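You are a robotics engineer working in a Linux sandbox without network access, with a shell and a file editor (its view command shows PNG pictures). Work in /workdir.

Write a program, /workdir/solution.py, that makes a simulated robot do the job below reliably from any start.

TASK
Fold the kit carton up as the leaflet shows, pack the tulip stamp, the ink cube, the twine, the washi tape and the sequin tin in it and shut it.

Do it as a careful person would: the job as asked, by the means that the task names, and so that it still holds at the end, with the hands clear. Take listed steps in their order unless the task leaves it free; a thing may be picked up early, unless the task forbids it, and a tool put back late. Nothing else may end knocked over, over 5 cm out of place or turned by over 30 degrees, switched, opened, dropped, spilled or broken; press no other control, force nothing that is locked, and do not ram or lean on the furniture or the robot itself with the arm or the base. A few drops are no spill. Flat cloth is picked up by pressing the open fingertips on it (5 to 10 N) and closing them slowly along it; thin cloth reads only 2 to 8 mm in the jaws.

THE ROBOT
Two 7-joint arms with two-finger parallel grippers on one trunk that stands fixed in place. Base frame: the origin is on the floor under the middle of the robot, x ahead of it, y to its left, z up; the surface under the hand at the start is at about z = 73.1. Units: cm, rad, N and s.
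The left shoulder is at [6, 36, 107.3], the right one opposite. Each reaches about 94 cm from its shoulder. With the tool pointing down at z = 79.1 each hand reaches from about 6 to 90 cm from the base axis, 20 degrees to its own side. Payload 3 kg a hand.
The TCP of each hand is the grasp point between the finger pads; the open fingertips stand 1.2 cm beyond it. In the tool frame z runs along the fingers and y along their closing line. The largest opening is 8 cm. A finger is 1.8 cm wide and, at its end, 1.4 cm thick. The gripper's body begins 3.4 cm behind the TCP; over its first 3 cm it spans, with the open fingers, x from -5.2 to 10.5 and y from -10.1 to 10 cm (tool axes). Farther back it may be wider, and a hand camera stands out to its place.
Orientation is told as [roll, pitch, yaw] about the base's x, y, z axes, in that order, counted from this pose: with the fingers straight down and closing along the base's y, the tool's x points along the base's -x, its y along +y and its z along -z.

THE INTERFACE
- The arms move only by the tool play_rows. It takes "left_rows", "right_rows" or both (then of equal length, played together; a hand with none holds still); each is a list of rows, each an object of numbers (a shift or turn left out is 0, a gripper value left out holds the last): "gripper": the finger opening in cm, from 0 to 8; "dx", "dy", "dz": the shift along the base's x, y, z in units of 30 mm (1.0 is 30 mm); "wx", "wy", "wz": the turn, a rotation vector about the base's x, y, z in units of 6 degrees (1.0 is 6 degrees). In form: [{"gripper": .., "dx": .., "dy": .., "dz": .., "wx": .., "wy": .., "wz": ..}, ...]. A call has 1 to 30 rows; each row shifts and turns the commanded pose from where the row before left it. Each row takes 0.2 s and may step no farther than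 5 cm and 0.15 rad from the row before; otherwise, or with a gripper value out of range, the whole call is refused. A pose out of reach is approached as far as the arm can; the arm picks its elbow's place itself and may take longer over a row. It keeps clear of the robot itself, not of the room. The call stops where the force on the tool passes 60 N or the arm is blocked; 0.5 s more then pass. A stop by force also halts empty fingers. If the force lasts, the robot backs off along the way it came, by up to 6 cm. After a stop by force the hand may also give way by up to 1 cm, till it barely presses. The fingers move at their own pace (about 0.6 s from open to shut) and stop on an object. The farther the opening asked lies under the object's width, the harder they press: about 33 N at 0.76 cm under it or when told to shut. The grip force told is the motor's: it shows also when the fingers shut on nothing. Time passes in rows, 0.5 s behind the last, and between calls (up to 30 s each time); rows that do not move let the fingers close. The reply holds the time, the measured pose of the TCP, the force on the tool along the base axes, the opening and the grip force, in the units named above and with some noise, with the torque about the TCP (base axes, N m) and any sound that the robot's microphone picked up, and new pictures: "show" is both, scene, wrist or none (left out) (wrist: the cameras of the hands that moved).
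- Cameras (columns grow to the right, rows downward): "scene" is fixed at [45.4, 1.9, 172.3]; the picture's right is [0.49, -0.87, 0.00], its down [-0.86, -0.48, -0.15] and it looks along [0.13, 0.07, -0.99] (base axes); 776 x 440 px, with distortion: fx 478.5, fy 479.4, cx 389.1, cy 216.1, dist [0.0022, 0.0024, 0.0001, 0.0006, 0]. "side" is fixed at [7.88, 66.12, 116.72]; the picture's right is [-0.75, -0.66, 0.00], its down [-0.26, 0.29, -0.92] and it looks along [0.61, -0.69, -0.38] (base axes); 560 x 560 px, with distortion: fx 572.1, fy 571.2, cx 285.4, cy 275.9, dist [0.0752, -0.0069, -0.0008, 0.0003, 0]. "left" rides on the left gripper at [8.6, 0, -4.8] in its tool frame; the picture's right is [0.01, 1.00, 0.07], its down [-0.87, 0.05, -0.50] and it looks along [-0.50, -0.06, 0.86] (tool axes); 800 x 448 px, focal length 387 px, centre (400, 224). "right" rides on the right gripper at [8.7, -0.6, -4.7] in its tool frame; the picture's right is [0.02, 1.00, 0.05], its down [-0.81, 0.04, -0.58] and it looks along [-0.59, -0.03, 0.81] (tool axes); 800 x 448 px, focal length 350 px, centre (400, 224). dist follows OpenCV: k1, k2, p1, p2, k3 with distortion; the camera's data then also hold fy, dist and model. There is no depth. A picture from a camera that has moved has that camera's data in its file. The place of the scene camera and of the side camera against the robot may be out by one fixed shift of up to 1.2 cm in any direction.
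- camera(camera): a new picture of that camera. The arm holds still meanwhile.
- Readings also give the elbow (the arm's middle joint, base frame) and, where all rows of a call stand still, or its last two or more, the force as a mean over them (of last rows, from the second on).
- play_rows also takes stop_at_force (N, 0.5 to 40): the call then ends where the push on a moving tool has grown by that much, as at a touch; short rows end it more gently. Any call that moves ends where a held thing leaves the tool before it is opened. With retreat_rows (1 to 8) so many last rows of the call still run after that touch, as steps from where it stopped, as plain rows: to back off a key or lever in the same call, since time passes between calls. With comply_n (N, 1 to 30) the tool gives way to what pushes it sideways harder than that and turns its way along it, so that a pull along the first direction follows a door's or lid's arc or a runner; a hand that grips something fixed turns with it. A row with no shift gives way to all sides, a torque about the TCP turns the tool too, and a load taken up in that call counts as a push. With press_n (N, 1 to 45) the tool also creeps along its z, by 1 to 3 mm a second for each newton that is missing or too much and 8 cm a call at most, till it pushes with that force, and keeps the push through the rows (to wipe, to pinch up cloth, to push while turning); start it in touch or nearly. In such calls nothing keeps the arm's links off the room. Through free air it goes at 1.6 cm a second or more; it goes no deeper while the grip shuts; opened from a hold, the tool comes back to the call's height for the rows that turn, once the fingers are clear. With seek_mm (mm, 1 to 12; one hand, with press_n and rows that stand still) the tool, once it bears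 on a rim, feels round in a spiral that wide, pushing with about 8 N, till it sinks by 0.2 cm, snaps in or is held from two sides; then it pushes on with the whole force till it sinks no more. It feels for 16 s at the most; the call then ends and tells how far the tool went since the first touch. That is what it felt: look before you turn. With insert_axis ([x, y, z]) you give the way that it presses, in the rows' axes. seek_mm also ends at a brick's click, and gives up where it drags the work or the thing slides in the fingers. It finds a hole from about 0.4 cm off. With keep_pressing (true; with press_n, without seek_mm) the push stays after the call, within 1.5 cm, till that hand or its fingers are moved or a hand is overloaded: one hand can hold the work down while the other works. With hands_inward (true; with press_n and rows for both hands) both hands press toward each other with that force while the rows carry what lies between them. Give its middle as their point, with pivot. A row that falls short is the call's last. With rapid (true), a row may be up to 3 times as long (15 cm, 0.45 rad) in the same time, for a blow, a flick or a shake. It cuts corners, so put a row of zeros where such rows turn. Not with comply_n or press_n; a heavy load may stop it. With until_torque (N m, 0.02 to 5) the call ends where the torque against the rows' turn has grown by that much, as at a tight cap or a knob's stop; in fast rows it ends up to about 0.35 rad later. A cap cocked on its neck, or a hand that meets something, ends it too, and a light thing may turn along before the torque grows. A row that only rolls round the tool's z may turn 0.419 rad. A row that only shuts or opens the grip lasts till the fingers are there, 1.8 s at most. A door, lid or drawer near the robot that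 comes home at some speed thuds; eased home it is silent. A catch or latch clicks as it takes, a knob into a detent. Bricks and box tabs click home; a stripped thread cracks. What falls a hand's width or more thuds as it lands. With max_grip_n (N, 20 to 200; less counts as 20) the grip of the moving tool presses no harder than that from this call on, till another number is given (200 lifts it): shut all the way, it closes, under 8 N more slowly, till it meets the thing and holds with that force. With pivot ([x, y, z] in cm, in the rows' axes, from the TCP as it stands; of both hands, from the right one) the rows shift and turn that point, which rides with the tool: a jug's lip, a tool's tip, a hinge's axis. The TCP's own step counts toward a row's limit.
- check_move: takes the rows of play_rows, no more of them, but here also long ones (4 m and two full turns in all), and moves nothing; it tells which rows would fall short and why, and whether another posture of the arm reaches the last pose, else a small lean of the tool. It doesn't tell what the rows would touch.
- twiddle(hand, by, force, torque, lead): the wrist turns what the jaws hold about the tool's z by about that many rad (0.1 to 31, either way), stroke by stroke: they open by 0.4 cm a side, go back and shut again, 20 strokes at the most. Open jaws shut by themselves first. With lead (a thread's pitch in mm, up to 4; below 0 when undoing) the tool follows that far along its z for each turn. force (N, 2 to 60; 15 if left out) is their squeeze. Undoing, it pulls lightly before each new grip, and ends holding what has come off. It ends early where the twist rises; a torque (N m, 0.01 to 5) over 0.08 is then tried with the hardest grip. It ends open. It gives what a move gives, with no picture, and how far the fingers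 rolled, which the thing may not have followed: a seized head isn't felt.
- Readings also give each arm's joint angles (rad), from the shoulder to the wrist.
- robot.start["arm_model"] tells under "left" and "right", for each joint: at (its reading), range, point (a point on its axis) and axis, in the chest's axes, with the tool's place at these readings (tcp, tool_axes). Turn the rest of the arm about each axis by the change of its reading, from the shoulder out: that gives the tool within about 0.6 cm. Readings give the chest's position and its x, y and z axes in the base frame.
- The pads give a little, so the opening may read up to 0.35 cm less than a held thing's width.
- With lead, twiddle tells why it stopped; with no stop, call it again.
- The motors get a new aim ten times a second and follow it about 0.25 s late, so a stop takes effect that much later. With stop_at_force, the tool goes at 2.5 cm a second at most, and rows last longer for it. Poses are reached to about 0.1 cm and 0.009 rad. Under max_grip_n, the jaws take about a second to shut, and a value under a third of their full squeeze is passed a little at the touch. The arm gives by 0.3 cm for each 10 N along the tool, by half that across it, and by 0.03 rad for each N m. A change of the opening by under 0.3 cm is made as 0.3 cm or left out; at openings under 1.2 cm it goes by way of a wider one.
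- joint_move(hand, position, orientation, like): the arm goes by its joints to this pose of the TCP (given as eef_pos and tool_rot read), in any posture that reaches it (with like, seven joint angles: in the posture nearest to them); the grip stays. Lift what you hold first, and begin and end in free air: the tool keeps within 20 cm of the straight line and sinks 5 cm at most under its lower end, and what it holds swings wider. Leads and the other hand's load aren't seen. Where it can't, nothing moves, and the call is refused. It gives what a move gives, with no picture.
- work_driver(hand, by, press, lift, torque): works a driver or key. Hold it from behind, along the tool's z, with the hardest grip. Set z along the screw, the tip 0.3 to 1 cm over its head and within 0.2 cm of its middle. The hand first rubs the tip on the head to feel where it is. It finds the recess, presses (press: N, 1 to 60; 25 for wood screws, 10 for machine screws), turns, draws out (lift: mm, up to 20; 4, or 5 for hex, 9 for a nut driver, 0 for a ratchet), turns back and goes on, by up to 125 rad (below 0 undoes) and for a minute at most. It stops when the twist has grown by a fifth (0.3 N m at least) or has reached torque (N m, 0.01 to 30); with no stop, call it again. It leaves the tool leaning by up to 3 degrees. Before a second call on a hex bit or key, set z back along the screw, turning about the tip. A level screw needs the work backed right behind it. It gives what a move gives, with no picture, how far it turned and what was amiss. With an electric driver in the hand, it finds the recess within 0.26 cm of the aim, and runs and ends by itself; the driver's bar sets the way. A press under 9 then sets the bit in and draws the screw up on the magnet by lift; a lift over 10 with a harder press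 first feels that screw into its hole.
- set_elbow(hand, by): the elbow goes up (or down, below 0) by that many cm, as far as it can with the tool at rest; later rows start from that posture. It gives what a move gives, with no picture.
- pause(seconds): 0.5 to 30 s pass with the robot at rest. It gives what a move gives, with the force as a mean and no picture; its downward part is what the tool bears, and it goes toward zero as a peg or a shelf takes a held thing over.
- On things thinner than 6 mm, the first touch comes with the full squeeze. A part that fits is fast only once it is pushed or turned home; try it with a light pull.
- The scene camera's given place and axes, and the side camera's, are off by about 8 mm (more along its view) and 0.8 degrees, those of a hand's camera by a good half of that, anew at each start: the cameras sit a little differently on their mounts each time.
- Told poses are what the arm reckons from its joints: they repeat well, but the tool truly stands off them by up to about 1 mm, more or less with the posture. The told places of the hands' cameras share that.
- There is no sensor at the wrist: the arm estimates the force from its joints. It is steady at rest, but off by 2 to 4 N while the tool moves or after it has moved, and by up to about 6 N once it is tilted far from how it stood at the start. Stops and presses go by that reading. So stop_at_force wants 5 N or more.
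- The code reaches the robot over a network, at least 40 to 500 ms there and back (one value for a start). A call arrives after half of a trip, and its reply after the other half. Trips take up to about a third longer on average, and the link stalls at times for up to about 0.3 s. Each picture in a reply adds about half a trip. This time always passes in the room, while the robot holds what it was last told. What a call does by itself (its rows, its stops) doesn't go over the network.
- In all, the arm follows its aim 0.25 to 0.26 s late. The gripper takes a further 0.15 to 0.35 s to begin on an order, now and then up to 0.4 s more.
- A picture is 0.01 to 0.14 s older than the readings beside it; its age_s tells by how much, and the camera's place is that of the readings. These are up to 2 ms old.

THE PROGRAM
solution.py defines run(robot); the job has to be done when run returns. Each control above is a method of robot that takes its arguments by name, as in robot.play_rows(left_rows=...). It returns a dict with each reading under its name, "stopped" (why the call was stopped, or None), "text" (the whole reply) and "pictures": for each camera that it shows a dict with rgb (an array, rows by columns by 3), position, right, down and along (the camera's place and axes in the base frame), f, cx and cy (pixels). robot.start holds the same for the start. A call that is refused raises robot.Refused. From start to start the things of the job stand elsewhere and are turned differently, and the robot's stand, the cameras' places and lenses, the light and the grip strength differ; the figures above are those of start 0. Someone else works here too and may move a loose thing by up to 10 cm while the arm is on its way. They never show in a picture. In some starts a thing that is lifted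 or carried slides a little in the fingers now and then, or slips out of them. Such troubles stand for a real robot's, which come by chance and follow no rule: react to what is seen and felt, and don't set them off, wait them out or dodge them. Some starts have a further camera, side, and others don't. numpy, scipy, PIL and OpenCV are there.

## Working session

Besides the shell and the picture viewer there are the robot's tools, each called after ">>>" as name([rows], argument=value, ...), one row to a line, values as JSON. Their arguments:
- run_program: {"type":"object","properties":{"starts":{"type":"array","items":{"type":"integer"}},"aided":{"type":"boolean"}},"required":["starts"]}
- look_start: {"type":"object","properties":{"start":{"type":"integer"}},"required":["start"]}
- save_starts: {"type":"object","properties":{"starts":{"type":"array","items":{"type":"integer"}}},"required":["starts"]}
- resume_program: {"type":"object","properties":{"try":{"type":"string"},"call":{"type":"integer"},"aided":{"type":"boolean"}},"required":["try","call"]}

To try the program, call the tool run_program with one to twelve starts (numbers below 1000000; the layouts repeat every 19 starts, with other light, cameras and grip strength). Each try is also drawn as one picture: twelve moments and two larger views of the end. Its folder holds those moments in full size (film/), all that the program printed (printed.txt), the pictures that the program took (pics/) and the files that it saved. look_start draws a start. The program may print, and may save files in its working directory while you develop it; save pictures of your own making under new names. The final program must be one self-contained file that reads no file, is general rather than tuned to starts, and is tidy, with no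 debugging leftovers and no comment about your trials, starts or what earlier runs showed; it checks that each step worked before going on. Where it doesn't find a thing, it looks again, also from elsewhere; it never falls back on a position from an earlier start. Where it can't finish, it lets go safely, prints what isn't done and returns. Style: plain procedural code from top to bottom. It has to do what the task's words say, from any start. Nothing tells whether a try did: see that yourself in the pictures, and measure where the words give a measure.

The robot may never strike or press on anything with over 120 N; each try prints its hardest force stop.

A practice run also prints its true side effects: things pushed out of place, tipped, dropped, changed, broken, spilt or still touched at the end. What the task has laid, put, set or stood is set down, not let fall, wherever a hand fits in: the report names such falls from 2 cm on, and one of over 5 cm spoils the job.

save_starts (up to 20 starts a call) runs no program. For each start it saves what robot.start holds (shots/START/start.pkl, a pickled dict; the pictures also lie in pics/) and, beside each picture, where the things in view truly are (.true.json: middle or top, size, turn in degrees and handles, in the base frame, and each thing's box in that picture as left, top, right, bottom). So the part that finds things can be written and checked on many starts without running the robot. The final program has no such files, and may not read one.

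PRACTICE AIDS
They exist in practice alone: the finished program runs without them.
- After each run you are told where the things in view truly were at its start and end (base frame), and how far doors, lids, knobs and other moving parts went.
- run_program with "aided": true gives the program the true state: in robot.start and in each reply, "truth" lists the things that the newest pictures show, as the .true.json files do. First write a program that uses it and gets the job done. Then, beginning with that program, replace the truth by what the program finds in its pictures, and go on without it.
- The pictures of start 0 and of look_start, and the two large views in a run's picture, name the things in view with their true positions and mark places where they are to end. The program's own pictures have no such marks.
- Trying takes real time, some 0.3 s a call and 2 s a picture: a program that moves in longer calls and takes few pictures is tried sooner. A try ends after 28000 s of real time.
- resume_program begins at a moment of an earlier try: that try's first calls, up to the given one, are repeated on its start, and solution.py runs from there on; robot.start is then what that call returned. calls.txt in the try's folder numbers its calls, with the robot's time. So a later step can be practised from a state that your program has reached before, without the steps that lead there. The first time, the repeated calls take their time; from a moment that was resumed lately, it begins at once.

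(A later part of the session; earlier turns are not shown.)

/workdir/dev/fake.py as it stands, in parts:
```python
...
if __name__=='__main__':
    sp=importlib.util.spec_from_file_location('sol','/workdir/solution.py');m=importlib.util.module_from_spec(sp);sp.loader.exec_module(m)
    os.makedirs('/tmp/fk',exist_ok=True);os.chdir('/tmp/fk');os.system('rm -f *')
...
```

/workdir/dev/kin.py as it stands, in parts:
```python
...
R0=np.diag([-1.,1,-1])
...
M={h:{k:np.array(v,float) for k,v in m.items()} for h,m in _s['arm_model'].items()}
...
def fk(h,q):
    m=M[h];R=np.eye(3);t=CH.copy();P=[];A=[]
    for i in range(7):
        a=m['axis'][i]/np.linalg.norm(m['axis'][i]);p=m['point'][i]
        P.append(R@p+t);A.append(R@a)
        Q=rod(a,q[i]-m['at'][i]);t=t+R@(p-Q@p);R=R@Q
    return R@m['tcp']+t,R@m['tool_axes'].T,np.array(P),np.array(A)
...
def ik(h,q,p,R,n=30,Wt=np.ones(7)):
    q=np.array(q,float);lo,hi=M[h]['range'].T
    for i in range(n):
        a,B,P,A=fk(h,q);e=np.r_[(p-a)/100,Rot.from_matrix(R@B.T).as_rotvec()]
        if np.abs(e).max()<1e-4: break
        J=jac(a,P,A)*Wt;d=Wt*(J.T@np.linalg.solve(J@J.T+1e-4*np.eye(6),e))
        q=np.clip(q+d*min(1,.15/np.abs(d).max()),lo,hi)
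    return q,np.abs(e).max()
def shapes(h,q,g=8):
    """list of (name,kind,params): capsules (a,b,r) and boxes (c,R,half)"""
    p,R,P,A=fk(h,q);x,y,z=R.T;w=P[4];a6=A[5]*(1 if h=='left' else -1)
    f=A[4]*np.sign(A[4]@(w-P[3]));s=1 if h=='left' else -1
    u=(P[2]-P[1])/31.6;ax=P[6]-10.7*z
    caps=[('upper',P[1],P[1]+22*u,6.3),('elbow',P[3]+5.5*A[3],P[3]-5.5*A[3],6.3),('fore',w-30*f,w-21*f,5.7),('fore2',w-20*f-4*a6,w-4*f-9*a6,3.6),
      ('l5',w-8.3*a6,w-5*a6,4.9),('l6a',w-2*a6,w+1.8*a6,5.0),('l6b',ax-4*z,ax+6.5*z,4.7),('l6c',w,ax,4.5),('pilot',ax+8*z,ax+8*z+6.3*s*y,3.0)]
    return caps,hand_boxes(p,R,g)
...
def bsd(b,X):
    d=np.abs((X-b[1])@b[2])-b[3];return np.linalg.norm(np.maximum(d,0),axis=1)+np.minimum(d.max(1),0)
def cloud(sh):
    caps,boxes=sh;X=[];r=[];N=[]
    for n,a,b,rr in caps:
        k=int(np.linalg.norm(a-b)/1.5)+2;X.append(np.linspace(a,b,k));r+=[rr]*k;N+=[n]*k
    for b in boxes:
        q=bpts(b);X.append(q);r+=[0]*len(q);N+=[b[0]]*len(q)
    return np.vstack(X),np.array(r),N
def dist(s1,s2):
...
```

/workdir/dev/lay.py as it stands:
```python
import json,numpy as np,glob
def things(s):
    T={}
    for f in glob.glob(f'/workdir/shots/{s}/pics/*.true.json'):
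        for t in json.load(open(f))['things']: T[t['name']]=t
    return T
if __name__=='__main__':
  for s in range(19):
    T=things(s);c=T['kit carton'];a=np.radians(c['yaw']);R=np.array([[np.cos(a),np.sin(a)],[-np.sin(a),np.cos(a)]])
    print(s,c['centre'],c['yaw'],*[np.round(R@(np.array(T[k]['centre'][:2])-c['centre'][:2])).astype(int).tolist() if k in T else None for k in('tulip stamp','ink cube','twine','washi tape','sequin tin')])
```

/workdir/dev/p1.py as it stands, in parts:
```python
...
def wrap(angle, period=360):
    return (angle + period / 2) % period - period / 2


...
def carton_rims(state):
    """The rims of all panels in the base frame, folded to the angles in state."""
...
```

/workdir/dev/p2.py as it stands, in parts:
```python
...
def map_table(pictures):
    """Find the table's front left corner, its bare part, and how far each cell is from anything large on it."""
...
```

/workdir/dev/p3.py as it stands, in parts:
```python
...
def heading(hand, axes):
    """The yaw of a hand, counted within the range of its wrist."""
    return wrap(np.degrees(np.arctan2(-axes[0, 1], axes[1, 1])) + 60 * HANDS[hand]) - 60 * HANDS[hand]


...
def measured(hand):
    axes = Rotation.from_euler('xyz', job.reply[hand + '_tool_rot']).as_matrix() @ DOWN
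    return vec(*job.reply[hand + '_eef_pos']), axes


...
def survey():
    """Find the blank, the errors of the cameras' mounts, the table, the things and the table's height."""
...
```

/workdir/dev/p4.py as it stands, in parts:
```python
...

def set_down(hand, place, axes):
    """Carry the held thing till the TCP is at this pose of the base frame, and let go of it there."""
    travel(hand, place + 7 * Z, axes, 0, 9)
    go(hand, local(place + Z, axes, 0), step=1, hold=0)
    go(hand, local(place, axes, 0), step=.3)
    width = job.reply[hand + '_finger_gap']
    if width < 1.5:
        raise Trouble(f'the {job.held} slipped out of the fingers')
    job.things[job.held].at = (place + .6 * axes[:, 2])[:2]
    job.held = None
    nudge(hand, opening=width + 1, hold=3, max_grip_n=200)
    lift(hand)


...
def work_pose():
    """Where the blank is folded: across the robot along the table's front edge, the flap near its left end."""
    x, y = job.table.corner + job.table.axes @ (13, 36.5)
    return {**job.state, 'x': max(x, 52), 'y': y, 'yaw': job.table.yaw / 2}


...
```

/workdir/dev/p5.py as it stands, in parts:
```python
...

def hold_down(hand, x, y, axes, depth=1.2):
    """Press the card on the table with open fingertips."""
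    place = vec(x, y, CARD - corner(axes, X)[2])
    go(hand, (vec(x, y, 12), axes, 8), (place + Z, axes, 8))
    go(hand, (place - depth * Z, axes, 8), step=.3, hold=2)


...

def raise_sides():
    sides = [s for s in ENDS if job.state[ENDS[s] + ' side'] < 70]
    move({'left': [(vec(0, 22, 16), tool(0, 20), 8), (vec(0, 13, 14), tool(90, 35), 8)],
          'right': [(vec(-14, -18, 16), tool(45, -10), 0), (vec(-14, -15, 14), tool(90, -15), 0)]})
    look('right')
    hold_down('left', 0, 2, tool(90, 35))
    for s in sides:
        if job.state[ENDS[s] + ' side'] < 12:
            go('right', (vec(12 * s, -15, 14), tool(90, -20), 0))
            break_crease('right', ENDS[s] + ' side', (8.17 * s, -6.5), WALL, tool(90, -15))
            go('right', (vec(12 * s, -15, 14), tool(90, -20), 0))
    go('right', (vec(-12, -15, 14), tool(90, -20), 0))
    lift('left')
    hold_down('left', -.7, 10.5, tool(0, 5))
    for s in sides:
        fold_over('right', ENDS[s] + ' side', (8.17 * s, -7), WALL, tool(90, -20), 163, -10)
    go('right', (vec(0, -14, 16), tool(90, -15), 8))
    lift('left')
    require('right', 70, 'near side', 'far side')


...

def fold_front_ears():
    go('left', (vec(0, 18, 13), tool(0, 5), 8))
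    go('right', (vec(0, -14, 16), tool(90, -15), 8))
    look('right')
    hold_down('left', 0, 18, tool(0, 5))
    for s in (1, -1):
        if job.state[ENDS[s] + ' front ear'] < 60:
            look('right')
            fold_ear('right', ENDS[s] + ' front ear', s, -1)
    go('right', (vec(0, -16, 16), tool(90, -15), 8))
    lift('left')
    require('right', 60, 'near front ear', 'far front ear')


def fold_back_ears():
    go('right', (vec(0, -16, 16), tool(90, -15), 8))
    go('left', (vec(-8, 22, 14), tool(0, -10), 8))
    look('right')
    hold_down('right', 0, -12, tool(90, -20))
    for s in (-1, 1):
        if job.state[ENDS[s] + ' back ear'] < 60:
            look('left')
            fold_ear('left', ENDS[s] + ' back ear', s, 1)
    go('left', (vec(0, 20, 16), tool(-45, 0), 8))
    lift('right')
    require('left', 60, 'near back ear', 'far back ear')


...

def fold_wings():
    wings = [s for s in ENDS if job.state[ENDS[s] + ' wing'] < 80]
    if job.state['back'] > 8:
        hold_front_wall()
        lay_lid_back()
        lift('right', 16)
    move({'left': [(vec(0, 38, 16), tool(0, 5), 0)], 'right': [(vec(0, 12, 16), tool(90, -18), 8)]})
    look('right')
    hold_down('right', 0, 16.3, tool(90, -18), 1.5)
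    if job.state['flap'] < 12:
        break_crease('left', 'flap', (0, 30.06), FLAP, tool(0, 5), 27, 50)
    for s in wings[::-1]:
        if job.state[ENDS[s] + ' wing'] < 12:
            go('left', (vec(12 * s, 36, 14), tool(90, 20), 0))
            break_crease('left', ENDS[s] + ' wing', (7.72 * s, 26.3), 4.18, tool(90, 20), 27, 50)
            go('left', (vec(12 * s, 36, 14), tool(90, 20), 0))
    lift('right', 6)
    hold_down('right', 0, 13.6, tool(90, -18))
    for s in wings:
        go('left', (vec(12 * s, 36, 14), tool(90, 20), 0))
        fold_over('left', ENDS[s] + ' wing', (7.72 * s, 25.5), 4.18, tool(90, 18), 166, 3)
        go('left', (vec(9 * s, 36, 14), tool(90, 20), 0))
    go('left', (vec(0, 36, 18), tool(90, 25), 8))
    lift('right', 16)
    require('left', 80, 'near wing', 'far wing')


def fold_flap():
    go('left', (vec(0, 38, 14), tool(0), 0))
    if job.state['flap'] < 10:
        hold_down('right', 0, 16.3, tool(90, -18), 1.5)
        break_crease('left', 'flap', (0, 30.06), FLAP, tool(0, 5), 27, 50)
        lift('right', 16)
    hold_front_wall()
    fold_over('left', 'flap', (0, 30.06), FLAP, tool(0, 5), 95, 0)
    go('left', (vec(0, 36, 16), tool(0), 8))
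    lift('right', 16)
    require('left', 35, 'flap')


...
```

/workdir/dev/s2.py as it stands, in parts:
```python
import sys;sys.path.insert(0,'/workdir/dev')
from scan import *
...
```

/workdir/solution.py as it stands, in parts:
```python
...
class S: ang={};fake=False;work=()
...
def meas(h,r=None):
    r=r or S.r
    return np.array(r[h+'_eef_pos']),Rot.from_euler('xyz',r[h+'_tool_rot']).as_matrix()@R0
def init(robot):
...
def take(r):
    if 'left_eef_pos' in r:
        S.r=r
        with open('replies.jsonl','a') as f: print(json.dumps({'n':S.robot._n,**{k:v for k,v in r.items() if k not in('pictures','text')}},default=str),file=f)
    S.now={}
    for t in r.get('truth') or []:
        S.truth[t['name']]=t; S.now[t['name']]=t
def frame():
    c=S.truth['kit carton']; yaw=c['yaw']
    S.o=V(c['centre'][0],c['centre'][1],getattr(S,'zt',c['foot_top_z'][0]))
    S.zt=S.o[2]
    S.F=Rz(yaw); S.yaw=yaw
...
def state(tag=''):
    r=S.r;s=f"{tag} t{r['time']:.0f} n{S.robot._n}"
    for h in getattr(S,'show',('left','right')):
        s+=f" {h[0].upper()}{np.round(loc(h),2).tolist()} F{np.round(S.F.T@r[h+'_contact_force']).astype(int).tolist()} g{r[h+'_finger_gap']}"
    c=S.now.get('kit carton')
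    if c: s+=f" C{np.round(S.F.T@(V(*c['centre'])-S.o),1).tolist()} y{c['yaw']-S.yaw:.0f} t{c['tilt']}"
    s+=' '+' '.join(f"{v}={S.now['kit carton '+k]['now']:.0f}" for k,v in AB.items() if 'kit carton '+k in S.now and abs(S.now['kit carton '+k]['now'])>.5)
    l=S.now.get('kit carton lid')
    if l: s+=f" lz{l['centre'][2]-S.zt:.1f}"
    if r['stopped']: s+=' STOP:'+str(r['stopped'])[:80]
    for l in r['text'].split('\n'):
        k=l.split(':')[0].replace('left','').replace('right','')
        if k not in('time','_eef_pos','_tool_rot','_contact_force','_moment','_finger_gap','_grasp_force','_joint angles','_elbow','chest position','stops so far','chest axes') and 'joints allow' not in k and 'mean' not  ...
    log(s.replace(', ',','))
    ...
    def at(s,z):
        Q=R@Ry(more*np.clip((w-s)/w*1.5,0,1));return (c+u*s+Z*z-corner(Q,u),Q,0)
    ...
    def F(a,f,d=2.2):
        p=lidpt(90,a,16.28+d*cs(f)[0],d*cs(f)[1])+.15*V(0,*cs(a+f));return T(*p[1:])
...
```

```bash
cd /workdir && cat > dev/dbg.py <<'E'


# ---- development only
import pickle, json, sys, base64, zlib
AB={'left side':'near side','right side':'far side','left front ear':'near front ear','right front ear':'far front ear','left back ear':'near back ear','right back ear':'far back ear','front wall':'front','wall top':'top','inner wall':'inner','back wall':'back','lid':'lid','left lid wing':'near wing','right lid wing':'far wing','lid flap':'flap'}
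SH=lambda k:''.join(w[0] for w in k.split()) if ' ' in k else k[:3]
D=SimpleNamespace(truth={},now={},n0=0,troubles=0,last={})
CFG=dict(stop=None,troubles=2,resume=None)
class Halt(BaseException): pass
def log(*a):
    with open('log.txt','a') as f: print(*a,file=f)
def N(): return job.robot._n+D.n0
def take(r):
    D.now={t['name']:t for t in r.get('truth') or []};D.truth.update(D.now)
_note,_snap,_run=note,snap,run
def r1(v,n=1): return ','.join(f'{x:.{n}f}' for x in v)
def note(reply):
    _note(reply);take(reply);f=sys._getframe(1);who=[]
    while f and f.f_code.co_name not in('attempt','wrapped','run'):
        if f.f_code.co_name not in('move','go','nudge'): who.append(f'{f.f_code.co_name}:{f.f_lineno}')
        f=f.f_back
    o,A=frame();s=f"  n{N()} t{reply['time']:.0f} {'<'.join(who[:2])}"
    for h in HANDS: s+=f" {h[0].upper()}[{r1((measured(h)[0]-o)@A,2)}] F[{r1(reply[h+'_contact_force']@A,0)}] g{reply[h+'_finger_gap']}"
    c=D.now.get('kit carton')
    if c: s+=f" C[{r1((c['centre']-o)@A)}] y{wrap(c['yaw']-job.state['yaw']):.0f} t{c['tilt']}"
    for k,v in AB.items():
        t=D.now.get('kit carton '+k)
        if t and abs(t['now']-D.last.get(k,0))>1.5: s+=f" {SH(v)}={t['now']:.0f}";D.last[k]=t['now']
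    for k in THINGS:
        t=D.now.get(k)
        if t and np.linalg.norm(vec(*t['centre'])-D.last.setdefault(k,t['centre']))>.3: s+=f" {k[:4]}[{r1(t['centre']-job.state['z']*Z)}]t{t['tilt']}";D.last[k]=t['centre']
    if reply['stopped']: s+=' STOP:'+reply['stopped'][11:100]
    s+=' '.join(re.findall('heard:.*',reply['text']))
    log(s)
    with open('replies.jsonl','a') as f: print(json.dumps({'n':N(),'who':who,**{k:v for k,v in reply.items() if k not in('pictures','truth')}},default=str),file=f)
def snap(camera):
    r=job.robot.camera(camera=camera);take(r);return {**r['pictures'][camera],'name':camera}
def debug_look(seen,pictures):
    s=f'look n{N()} {sys._getframe(2).f_code.co_name} seen{seen:.0f}';c=D.truth.get('kit carton');o,A=frame()
    if c: s+=f" err[{r1(((o-c['centre'])@A)[:2],2)}] y{wrap(job.state['yaw']-c['yaw']):.1f}"
    for k,v in AB.items():
        t=D.truth.get('kit carton '+k,{}).get('now',0)
        if abs(t-job.state[v])>(4 if c else 0.5): s+=f" {SH(v)}={job.state[v]:.0f}"+(f"/{t:.0f}" if c else '')
    log(s)
    with open('looks.jsonl','a') as f: print(json.dumps({'n':N(),'state':[[k,float(v)] for k,v in job.state.items()]}),file=f)
def debug_found(name,hand,axes,found):
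    log(f'found n{N()}',name,hand,f'yaw{heading(hand,axes):.0f} lean{np.degrees(np.arccos(min(1,-axes[2,2]))):.0f}',*[f"{k[:4]}:{t.score:.2f}"+(f"/{np.linalg.norm(t.at-D.truth[k]['centre'][:2]):.2f}" if k in D.truth else f'@{r1(t.at)}') for k,t in found.items()])
def debug_trouble(t):
    log(f'TROUBLE n{N()}',str(t)[:150]);D.troubles+=1
    if D.troubles>=CFG['troubles']: raise Halt
def debug_steps(steps):
    take(job.robot.start);first=0
    if CFG['resume']:
        first,D.n0,saved=pickle.loads(zlib.decompress(base64.b64decode(CFG['resume'])));vars(job).update(saved);D.n0-=job.robot._n
    def wrap_step(i,step):
        def wrapped():
            saved={k:v for k,v in vars(job).items() if k not in('robot','reply','pictures')}
            open(f'job{i:02}_{N()}.b64','wb').write(base64.b64encode(zlib.compress(pickle.dumps((i,N(),saved)))))
            log(f"STEP {i} {step.__name__} n{N()} t{job.reply['time']:.0f} at",r1([job.state[k] for k in('x','y','yaw','z')],2))
            if CFG['stop'] in(i,step.__name__): raise Halt
            step()
        wrapped.__name__=step.__name__;return wrapped
    return [wrap_step(i,s) for i,s in enumerate(steps)][first:]
def run(robot):
    try: _run(robot);log('END',N(),job.reply['time'])
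    except Halt: pass
E
cat > b.sh <<'E'
#!/bin/bash
# dev build: b.sh "stop='x',troubles=1" [job file to resume]
cd /workdir; cat dev/p[1-6].py dev/dbg.py > solution.py; echo "CFG.update($1)" >> solution.py
[ -n "$2" ] && echo "CFG['resume']='$(cat $2)'" >> solution.py
python3 -m py_compile solution.py
E
chmod +x b.sh; cat > dev/dry.py <<'E'
import sys,os,pickle,json,glob,importlib.util,base64,zlib,itertools
sys.path[:0]=['/workdir/dev','/workdir']
from kin import *
from lay import things
def load():
    sp=importlib.util.spec_from_file_location('sol','/workdir/solution.py');m=importlib.util.module_from_spec(sp);sp.loader.exec_module(m);return m
class Fake:
    class Refused(Exception): pass
    def __init__(s,m,lay):
        s.m=m;s.start=pickle.load(open(f'/workdir/shots/{lay}/start.pkl','rb'));s._n=1;s.t=0;s.bad={}
        T={}
        for k in(lay,lay+19,lay+38):
            if os.path.exists(f'/workdir/shots/{k}'): T.update(things(k))
        s.T=T;s.rack=[(k,np.array(t['centre']),m.rot(t['yaw']*m.Z),np.array(t['size'])/2) for k,t in T.items() if k.startswith('model') or 'rack' in k]
        s.q={h:np.array(s.start[h+'_joint angles']) for h in M};s.g={h:8 for h in M};s.c={h:(np.array(s.start[h+'_eef_pos']),fk(h,s.q[h])[1]) for h in M}
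    def flag(s,kind,v,lim,what):
        if v<lim and v<s.bad.get((s.who,kind),(99,))[0]: s.bad[s.who,kind]=(round(float(v),2),what)
    def check(s,hands):
        m=s.m;sh={h:shapes(h,s.q[h],s.g[h]) for h in M};z=m.job.state['z']
        d=dist(sh['left'],sh['right']);s.flag('arms',d[0],1.8,d[1:])
        rims=m.carton_rims(m.job.state)[0];up=rims[:,2]>z+.4;names=np.repeat(list(m.PANELS),[r.shape[1] for r in m.RIMS.values()])
        for h in hands:
            X,r,N=cloud(sh[h]);zz=X[:,2]-r-z+np.array([9*(n in('tip','fing')) for n in N]);s.flag('low',zz.min(),.25,h[0]+N[zz.argmin()])
            for b in s.rack: d=bsd(b,X)-r;s.flag('rack',d.min(),1.5,h[0]+N[d.argmin()]+' '+b[0])
            for k,t in m.job.things.items():
                if k!=m.job.held and np.linalg.norm(t.at-s.c[h][0][:2])>1:
                    d=np.maximum(np.linalg.norm(X[:,:2]-t.at,axis=1)-2.4,X[:,2]-z-2.2)-r;s.flag('thing',d.min(),.3,h[0]+N[d.argmin()]+' '+k)
            if up.any():
                for b in sh[h][1]:
                    if b[0] in('tip','fing') and s.who.split(':')[0] not in('travel','hold_down','set_down','raise_sides','fold_wings','fold_front_ears','fold_back_ears','fold_flap'): continue
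                    d=bsd(b,rims[up]);s.flag('card',d.min(),.3,h[0]+b[0]+' '+names[up][d.argmin()])
            mm=np.minimum(s.q[h]-M[h]['range'][:,0],M[h]['range'][:,1]-s.q[h]);s.flag('lim',mm.min(),.05,h[0]+str(mm.argmin()+1))
    def reply(s,stop=None):
        s._n+=1;r={'stopped':stop,'time':s.t,'pictures':s.start['pictures'],'text':'heard: click'}
        for h in M:
            p,R=s.c[h];r.update({h+'_eef_pos':p.tolist(),h+'_tool_rot':Rot.from_matrix(R@R0).as_euler('xyz').tolist(),h+'_contact_force':[0,0,0],h+'_finger_gap':s.g[h] or 4.2,h+'_joint angles':s.q[h].tolist()})
        return r
    def play_rows(s,left_rows=None,right_rows=None,**k):
        f=sys._getframe(1);who=[]
        while f and f.f_code.co_name not in('attempt','wrapped','run'):
            if f.f_code.co_name not in('move','go','nudge','load'): who.append(f'{f.f_code.co_name}:{f.f_lineno}')
            f=f.f_back
        s.who='<'.join(who[:2]);n=len(left_rows or right_rows);assert n<=30
        for i in range(n):
            hands=[]
            for h,rows in(('left',left_rows),('right',right_rows)):
                if not rows: continue
                hands+=[h];w=rows[i];d=3*np.array([w[a] for a in('dx','dy','dz')]);o=6*np.array([w[a] for a in('wx','wy','wz')]);assert np.linalg.norm(d)<=5 and np.linalg.norm(o)<=8.59
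                s.c[h]=(s.c[h][0]+d,Rot.from_rotvec(o,degrees=True).as_matrix()@s.c[h][1]);s.g[h]=w.get('gripper',s.g[h])
                s.q[h],e=ik(h,s.q[h],*s.c[h]);s.flag('IK',-e*100,-.3,h)
            if i%4==3 or i==n-1: s.check(hands)
        s.t+=n*.2+.7
        return s.reply()
    def camera(s,camera): return s.reply()
    def pause(s,seconds): return s.reply()
def dry(f,stop=None):
    m=load();lay=int(f.split('start')[1].split('/')[0])%19;r=Fake(m,lay)
    m.CFG.update(resume=open(f).read(),stop=stop,troubles=1);m.look=lambda *a:None;m.log=lambda *a:print(*a) if 'TROUBLE' in a[0] else None;m.note=m._note
    m.spot_things=lambda *a:{k:m.SimpleNamespace(**{**vars(t),'at':t.at.copy(),'score':.9}) for k,t in m.job.things.items()}
    picks=[];pa=m.put_aside
    def put(h,ax,taken):
        n=m.job.held;a=m.job.things[n].at;pa(h,ax,taken);picks.append(f"{h[0]}:{n[:3]}({m.r1(a,0)})>({m.r1(m.job.things[n].at,0)})")
    m.put_aside=put
    os.makedirs('/tmp/fk',exist_ok=True);os.chdir('/tmp/fk');m.run(r);w=m.work_pose()
    return lay,f"work {w['x']:.0f},{w['y']:.0f} t{r.t:.0f} "+' '.join(picks),r.bad
if __name__=='__main__':
    from multiprocessing import Pool
    R=Pool(2).starmap(dry,[(os.path.abspath(f),sys.argv[1]) for f in sys.argv[2:]]);A={}
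    for lay,t,bad in R:
        print(lay,t)
        for k,v in bad.items(): A.setdefault(k,[]).append((v,lay))
    for k,v in A.items(): print(*k,*min(v)[0],[l for _,l in sorted(v)] if len(v)<len(R) else 'all')
E
./b.sh "stop='lay_out',troubles=1"
```

```text
(no output)
```

>>> run_program(starts=[16], aided=true)

```text
start 16: the program ran to its end; ended at 105 s after 38 calls; force stops 0; side effects: none; picture: runs/044_start16/film.png
truly, at the start (base frame, cm): kit carton middle [61.0, 16.9, 72.5], turned -171.0 degrees; tulip stamp middle [78.9, -2.0, 73.3], turned -133.0 degrees; kit carton inside top [61.0, 16.7, 72.6], turned -171.0 degrees; ink cube middle [77.2, 16.4, 73.3], turned -179.0 degrees; twine middle [78.2, 25.9, 73.3], turned -143.0 degrees; washi tape middle [84.1, -16.1, 73.2], turned -7.0 degrees; sequin tin middle [77.2, 32.3, 73.2], turned -99.0 degrees; kit carton lid flap middle [66.2, -14.8, 72.5], turned to 0.0 degrees (shut 90.0, open 0.0); kit carton lid middle [64.5, -4.7, 72.5], turned to 0.1 degrees (shut 90.0, open 0.0); model window wall middle [65.7, -30.7, 78.8], turned 34.0 degrees; kit carton right lid wing middle [55.0, -6.6, 72.5], turned to 0.0 degrees (shut 90.0, open 0.0); kit carton inner wall middle [58.2, 33.7, 72.5], turned to -0.0 degrees (shut 90.0, open 0.0); kit carton left lid wing middle [74.1, -3.5, 72.5], turned to -0.0 degrees (shut 90.0, open 0.0); kit carton wall top middle [58.7, 30.8, 72.5], turned to -0.0 degrees (shut 90.0, open 0.0); kit carton front wall middle [59.2, 28.0, 72.5], turned to 0.0 degrees (shut 90.0, open 0.0); model clock wall middle [71.7, -33.3, 78.8], turned 34.0 degrees
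truly, at the end (base frame, cm): kit carton middle [61.0, 16.9, 72.5], turned -171.0 degrees; tulip stamp middle [78.9, -2.0, 73.3], turned -133.0 degrees; kit carton inside top [61.0, 16.7, 72.6], turned -171.0 degrees; ink cube middle [77.2, 16.4, 73.3], turned -179.0 degrees; twine middle [78.2, 25.9, 73.3], turned -143.0 degrees; washi tape middle [84.1, -16.1, 73.2], turned -7.0 degrees; sequin tin middle [77.2, 32.3, 73.2], turned -99.0 degrees; kit carton right side middle [50.4, 15.2, 72.5], turned to 0.0 degrees (shut 90.0, open 0.0); kit carton left side middle [71.5, 18.6, 72.5], turned to 0.0 degrees (shut 90.0, open 0.0); kit carton back wall middle [62.8, 5.8, 72.5], turned to 0.0 degrees (shut 90.0, open 0.0); kit carton front wall middle [59.2, 28.0, 72.5], turned to 0.0 degrees (shut 90.0, open 0.0); kit carton wall top middle [58.7, 30.8, 72.5], turned to -0.0 degrees (shut 90.0, open 0.0); kit carton right back ear middle [52.2, 4.2, 72.5], turned to 0.0 degrees (shut 90.0, open 0.0); kit carton right front ear middle [48.6, 26.3, 72.5], turned to 0.0 degrees (shut 90.0, open 0.0); kit carton left back ear middle [73.3, 7.6, 72.5], turned to 0.0 degrees (shut 90.0, open 0.0); kit carton left front ear middle [69.7, 29.7, 72.5], turned to 0.0 degrees (shut 90.0, open 0.0)
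truly, parts that move: kit carton lid flap turns from 90 (shut) to 0 (open) degrees: 0 at the start, 0 to 0 on the way, 0 at the end; kit carton lid turns from 90 (shut) to 0 (open) degrees: 0.1 at the start, 0.1 to 0.1 on the way, 0.1 at the end; kit carton right lid wing turns from 90 (shut) to 0 (open) degrees: 0 at the start, 0 to 0 on the way, 0 at the end; kit carton inner wall turns from 90 (shut) to 0 (open) degrees: -0 at the start, -0 to -0 on the way, -0 at the end; kit carton left lid wing turns from 90 (shut) to 0 (open) degrees: -0 at the start, -0 to -0 on the way, -0 at the end; kit carton wall top turns from 90 (shut) to 0 (open) degrees: -0 at the start, -0 to -0 on the way, -0 at the end; kit carton front wall turns from 90 (shut) to 0 (open) degrees: 0 at the start, 0 to 0 on the way, 0 at the end; kit carton back wall turns from 90 (shut) to 0 (open) degrees: -0.1 at the start, -0.1 to 0 on the way, 0 at the end
```

```bash
cd /workdir && D=$(ls -d runs/* | tail -1); ls $D; tail -12 $D/log.txt | cut -c1-200
```

```text
calls.txt
film
film.png
job00_1.b64
job01_39.b64
log.txt
looks.jsonl
pics
printed.txt
replies.jsonl
solution.py
  n24 t57 travel:480<park:488 L[15.55,-37.96,33.09] F[-0,-2,-1] g8.01 R[32.10,64.74,32.96] F[2,-0,0] g8.01 C[0.4,0.0,-0.5] y-0 t0
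  n25 t62 travel:480<view:498 L[-7.70,2.01,32.34] F[-0,-0,-0] g8.01 R[31.75,64.70,33.55] F[1,-0,2] g8.01 C[-0.0,0.0,0.1] y-0 t0
  n27 t67 travel:480<park:488 L[15.09,-38.00,33.02] F[0,0,-1] g8.01 R[31.75,64.70,33.55] F[1,0,0] g8.01 C[-0.0,0.0,0.1] y-0 t0
  n28 t72 travel:480<view:498 L[15.12,-37.95,33.00] F[-0,-1,-1] g8.01 R[-5.51,34.84,32.88] F[2,0,-1] g8.01 C[-0.0,0.0,0.1] y-0 t0
  n30 t77 travel:480<park:488 L[15.12,-37.95,32.99] F[-1,0,0] g8.01 R[31.75,64.72,33.10] F[1,-1,-1] g8.01 C[-0.0,0.0,0.1] y-0 t0
  n32 t96 travel:480<survey:581 L[0.05,-0.05,13.98] F[-1,-1,1] g0.0 R[31.73,64.71,33.10] F[1,-1,0] g8.01 C[-0.0,0.0,0.1] y-0 t0
look n34 survey seen150 err[0.05,-0.03] y0.3
  n35 t98 survey:584 L[0.04,-0.01,3.22] F[1,-0,-0] g0.0 R[31.80,64.66,33.10] F[1,-1,-0] g8.01 C[-0.0,0.0,0.1] y-0 t0
  n36 t102 survey:585 L[0.06,-0.02,1.42] F[0,-0,1] g0.0 R[31.80,64.66,33.10] F[1,-1,-0] g8.01 C[-0.0,0.0,0.1] y-0 t0 STOP:row 15 (left hand): the force on the tool changed by as much as was asked; the
  n37 t104 lift:457<survey:587 L[0.09,0.02,13.01] F[-1,0,0] g0.0 R[31.79,64.67,33.10] F[1,0,-0] g8.01 C[-0.0,0.0,0.1] y-0 t0
look n39 survey seen147 err[0.05,-0.04] y0.3
STEP 1 lay_out n39 t104 at 60.94,16.93,189.35,72.29
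```

```bash
cd /workdir && cat > dev/mkjobs.py <<'E'
import pickle,sys,glob,time,os
exec(open('solution.py').read())
for d in sorted(glob.glob('runs/042*')):
    out,T=pickle.load(open(d+'/survey.pkl','rb'));c=T['kit carton']
    job.state={'x':c['centre'][0],'y':c['centre'][1],'yaw':c['yaw'],'z':c['foot_top_z'][0],**{k:0 for k in PANELS},**{(n,i):0 for n in('scene',*HANDS) for i in range(6)}}
    pics=[{**p,'name':k} for t,k,p,_ in out]
    sp={'x':2,'y':2,'yaw':4,**{(n,i):s for n,s in(('scene',.8),('left',.4),('right',.4)) for i in range(6)}}
    job.state,seen=fit(pics,job.state,sp,(3,2,2,1,1,.5,.5,.25,.15,.15));map_table(pics)
    job.things={n:SimpleNamespace(at=vec(*T[n]['centre'][:2]),yaw=T[n]['yaw']%THINGS[n][1],size=vec(*T[n]['size'][:len(THINGS[n][0])]),score=.9) for n in THINGS}
    for thing in job.things.values(): job.bare |= np.linalg.norm(PLAN - thing.at, axis=-1) < 4
    os.makedirs(f'jobs/start{d[-2:]}',exist_ok=True);open(f'jobs/start{d[-2:]}/j.b64','wb').write(base64.b64encode(zlib.compress(pickle.dumps((1,0,vars(job))))))
E
python3 dev/mkjobs.py; mkdir -p jobs/start16; cp runs/044*/job01* jobs/start16/j.b64
python3 - <<'E'
s=open('/workdir/dev/dry.py').read()
s=s.replace("    m.CFG.update(resume=open(f).read(),","    J=pickle.loads(zlib.decompress(base64.b64decode(open(f).read())));J[2].pop('aim',0)\n    m.CFG.update(resume=base64.b64encode(zlib.compress(pickle.dumps(J))),")
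open('/workdir/dev/dry.py','w').write(s)
E
export OMP_NUM_THREADS=1 OPENBLAS_NUM_THREADS=1; time python3 dev/dry.py raise_sides jobs/*/j.b64 2>&1 | tail -50
```

```text
16 work 54,1 t214 l:seq(77,32)>(78,36) l:twi(78,26)>(80,37) l:ink(77,16)>(77,37) r:tul(79,-2)>(78,-20)
0 work 53,4 t79 l:twi(68,35)>(74,38) l:seq(74,20)>(82,38)
1 work 58,-4 t56 l:was(70,22)>(80,22)
2 work 52,-7 t115 l:tul(74,17)>(76,14) l:twi(72,8)>(74,7) r:ink(67,-33)>(74,-30)
3 work 53,-3 t81 r:twi(65,-19)>(76,-19) r:ink(72,-26)>(76,-26)
4 work 52,-5 t52 r:seq(72,-19)>(74,-19)
5 work 52,-2 t119 l:tul(75,21)>(37,-34) r:ink(72,-13)>(74,-14) r:twi(69,-25)>(73,-25)
6 work 52,-0 t144 l:tul(66,16)>(75,18) l:ink(64,4)>(75,11) r:twi(71,-6)>(72,-32) r:was(70,-19)>(77,-38)
7 work 52,-4 t114 l:was(68,15)>(74,24) l:seq(71,-5)>(74,-2) r:ink(72,-10)>(74,-10)
8 work 54,-6 t50 l:tul(65,25)>(74,25)
9 work 59,-2 t79 l:twi(70,25)>(82,26) l:seq(80,5)>(82,18)
set_down:664<put_aside:693 thing -0.74 ltip sequin tin [16]
set_down:665<put_aside:693 thing -1.62 ltip sequin tin [16]
set_down:671<put_aside:693 thing -1.74 ltip sequin tin [16, 0, 1, 9, 3, 6, 4]
lift:457<set_down:672 thing 0.25 ltip sequin tin [16]
travel:480<set_down:663 rack 1.0 rbody2 model clock wall [16]
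set_down:664<put_aside:693 rack -0.04 rpilot model window wall [16]
set_down:665<put_aside:693 rack -0.83 rpilot model window wall [16]
set_down:671<put_aside:693 rack -0.83 rpilot model window wall [16]
lift:457<set_down:672 rack 0.71 rbody2 model clock wall [16]
lay_out:806 IK -0.83 right [16]
lay_out:806 lim 0.0 l7 [16]
lay_out:807 IK -0.97 right [16]
lay_out:807 lim 0.0 l7 [16]
lay_out:808 IK -145.55 right [16]
lay_out:808 lim 0.0 r2 [16]
lay_out:808 low -4.91 rbody [16]
lay_out:808 arms 1.0 ('l5', 'l5') [16]
lay_out:811 IK -154.58 right [16]
lay_out:811 lim 0.0 r2 [16]
lift:457<travel:478 IK -137.86 right [16]
lift:457<travel:478 rack -0.24 rl6b model window wall [16]
lift:457<travel:478 lim 0.0 r2 [16]
travel:480<park:488 IK -172.81 right [16]
travel:480<park:488 rack -0.21 rbody model window wall [16]
travel:480<park:488 lim 0.0 r2 [16]
travel:480<lay_out:802 IK -146.23 right [16]
travel:480<lay_out:802 lim 0.0 r2 [16]
travel:480<lay_out:802 rack -2.89 rl6b model window wall [16]
travel:480<lay_out:802 low -2.57 rbody [16]
travel:480<lay_out:802 thing -0.14 rbody2 tulip stamp [16]
pick_up:653<make_room:761 thing 0.18 lfing tulip stamp [2, 7]
lay_out:806 rack -0.28 rbody2 model window wall [6, 4]
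lay_out:807 rack -0.97 rpilot model window wall [6, 4]
lift:457<travel:478 arms 1.2 ('l6b', 'l5') [5]
lay_out:808 rack -0.28 rbody model window wall [6]
real	0m4.699s
user	0m8.367s
sys	0m0.169s
```

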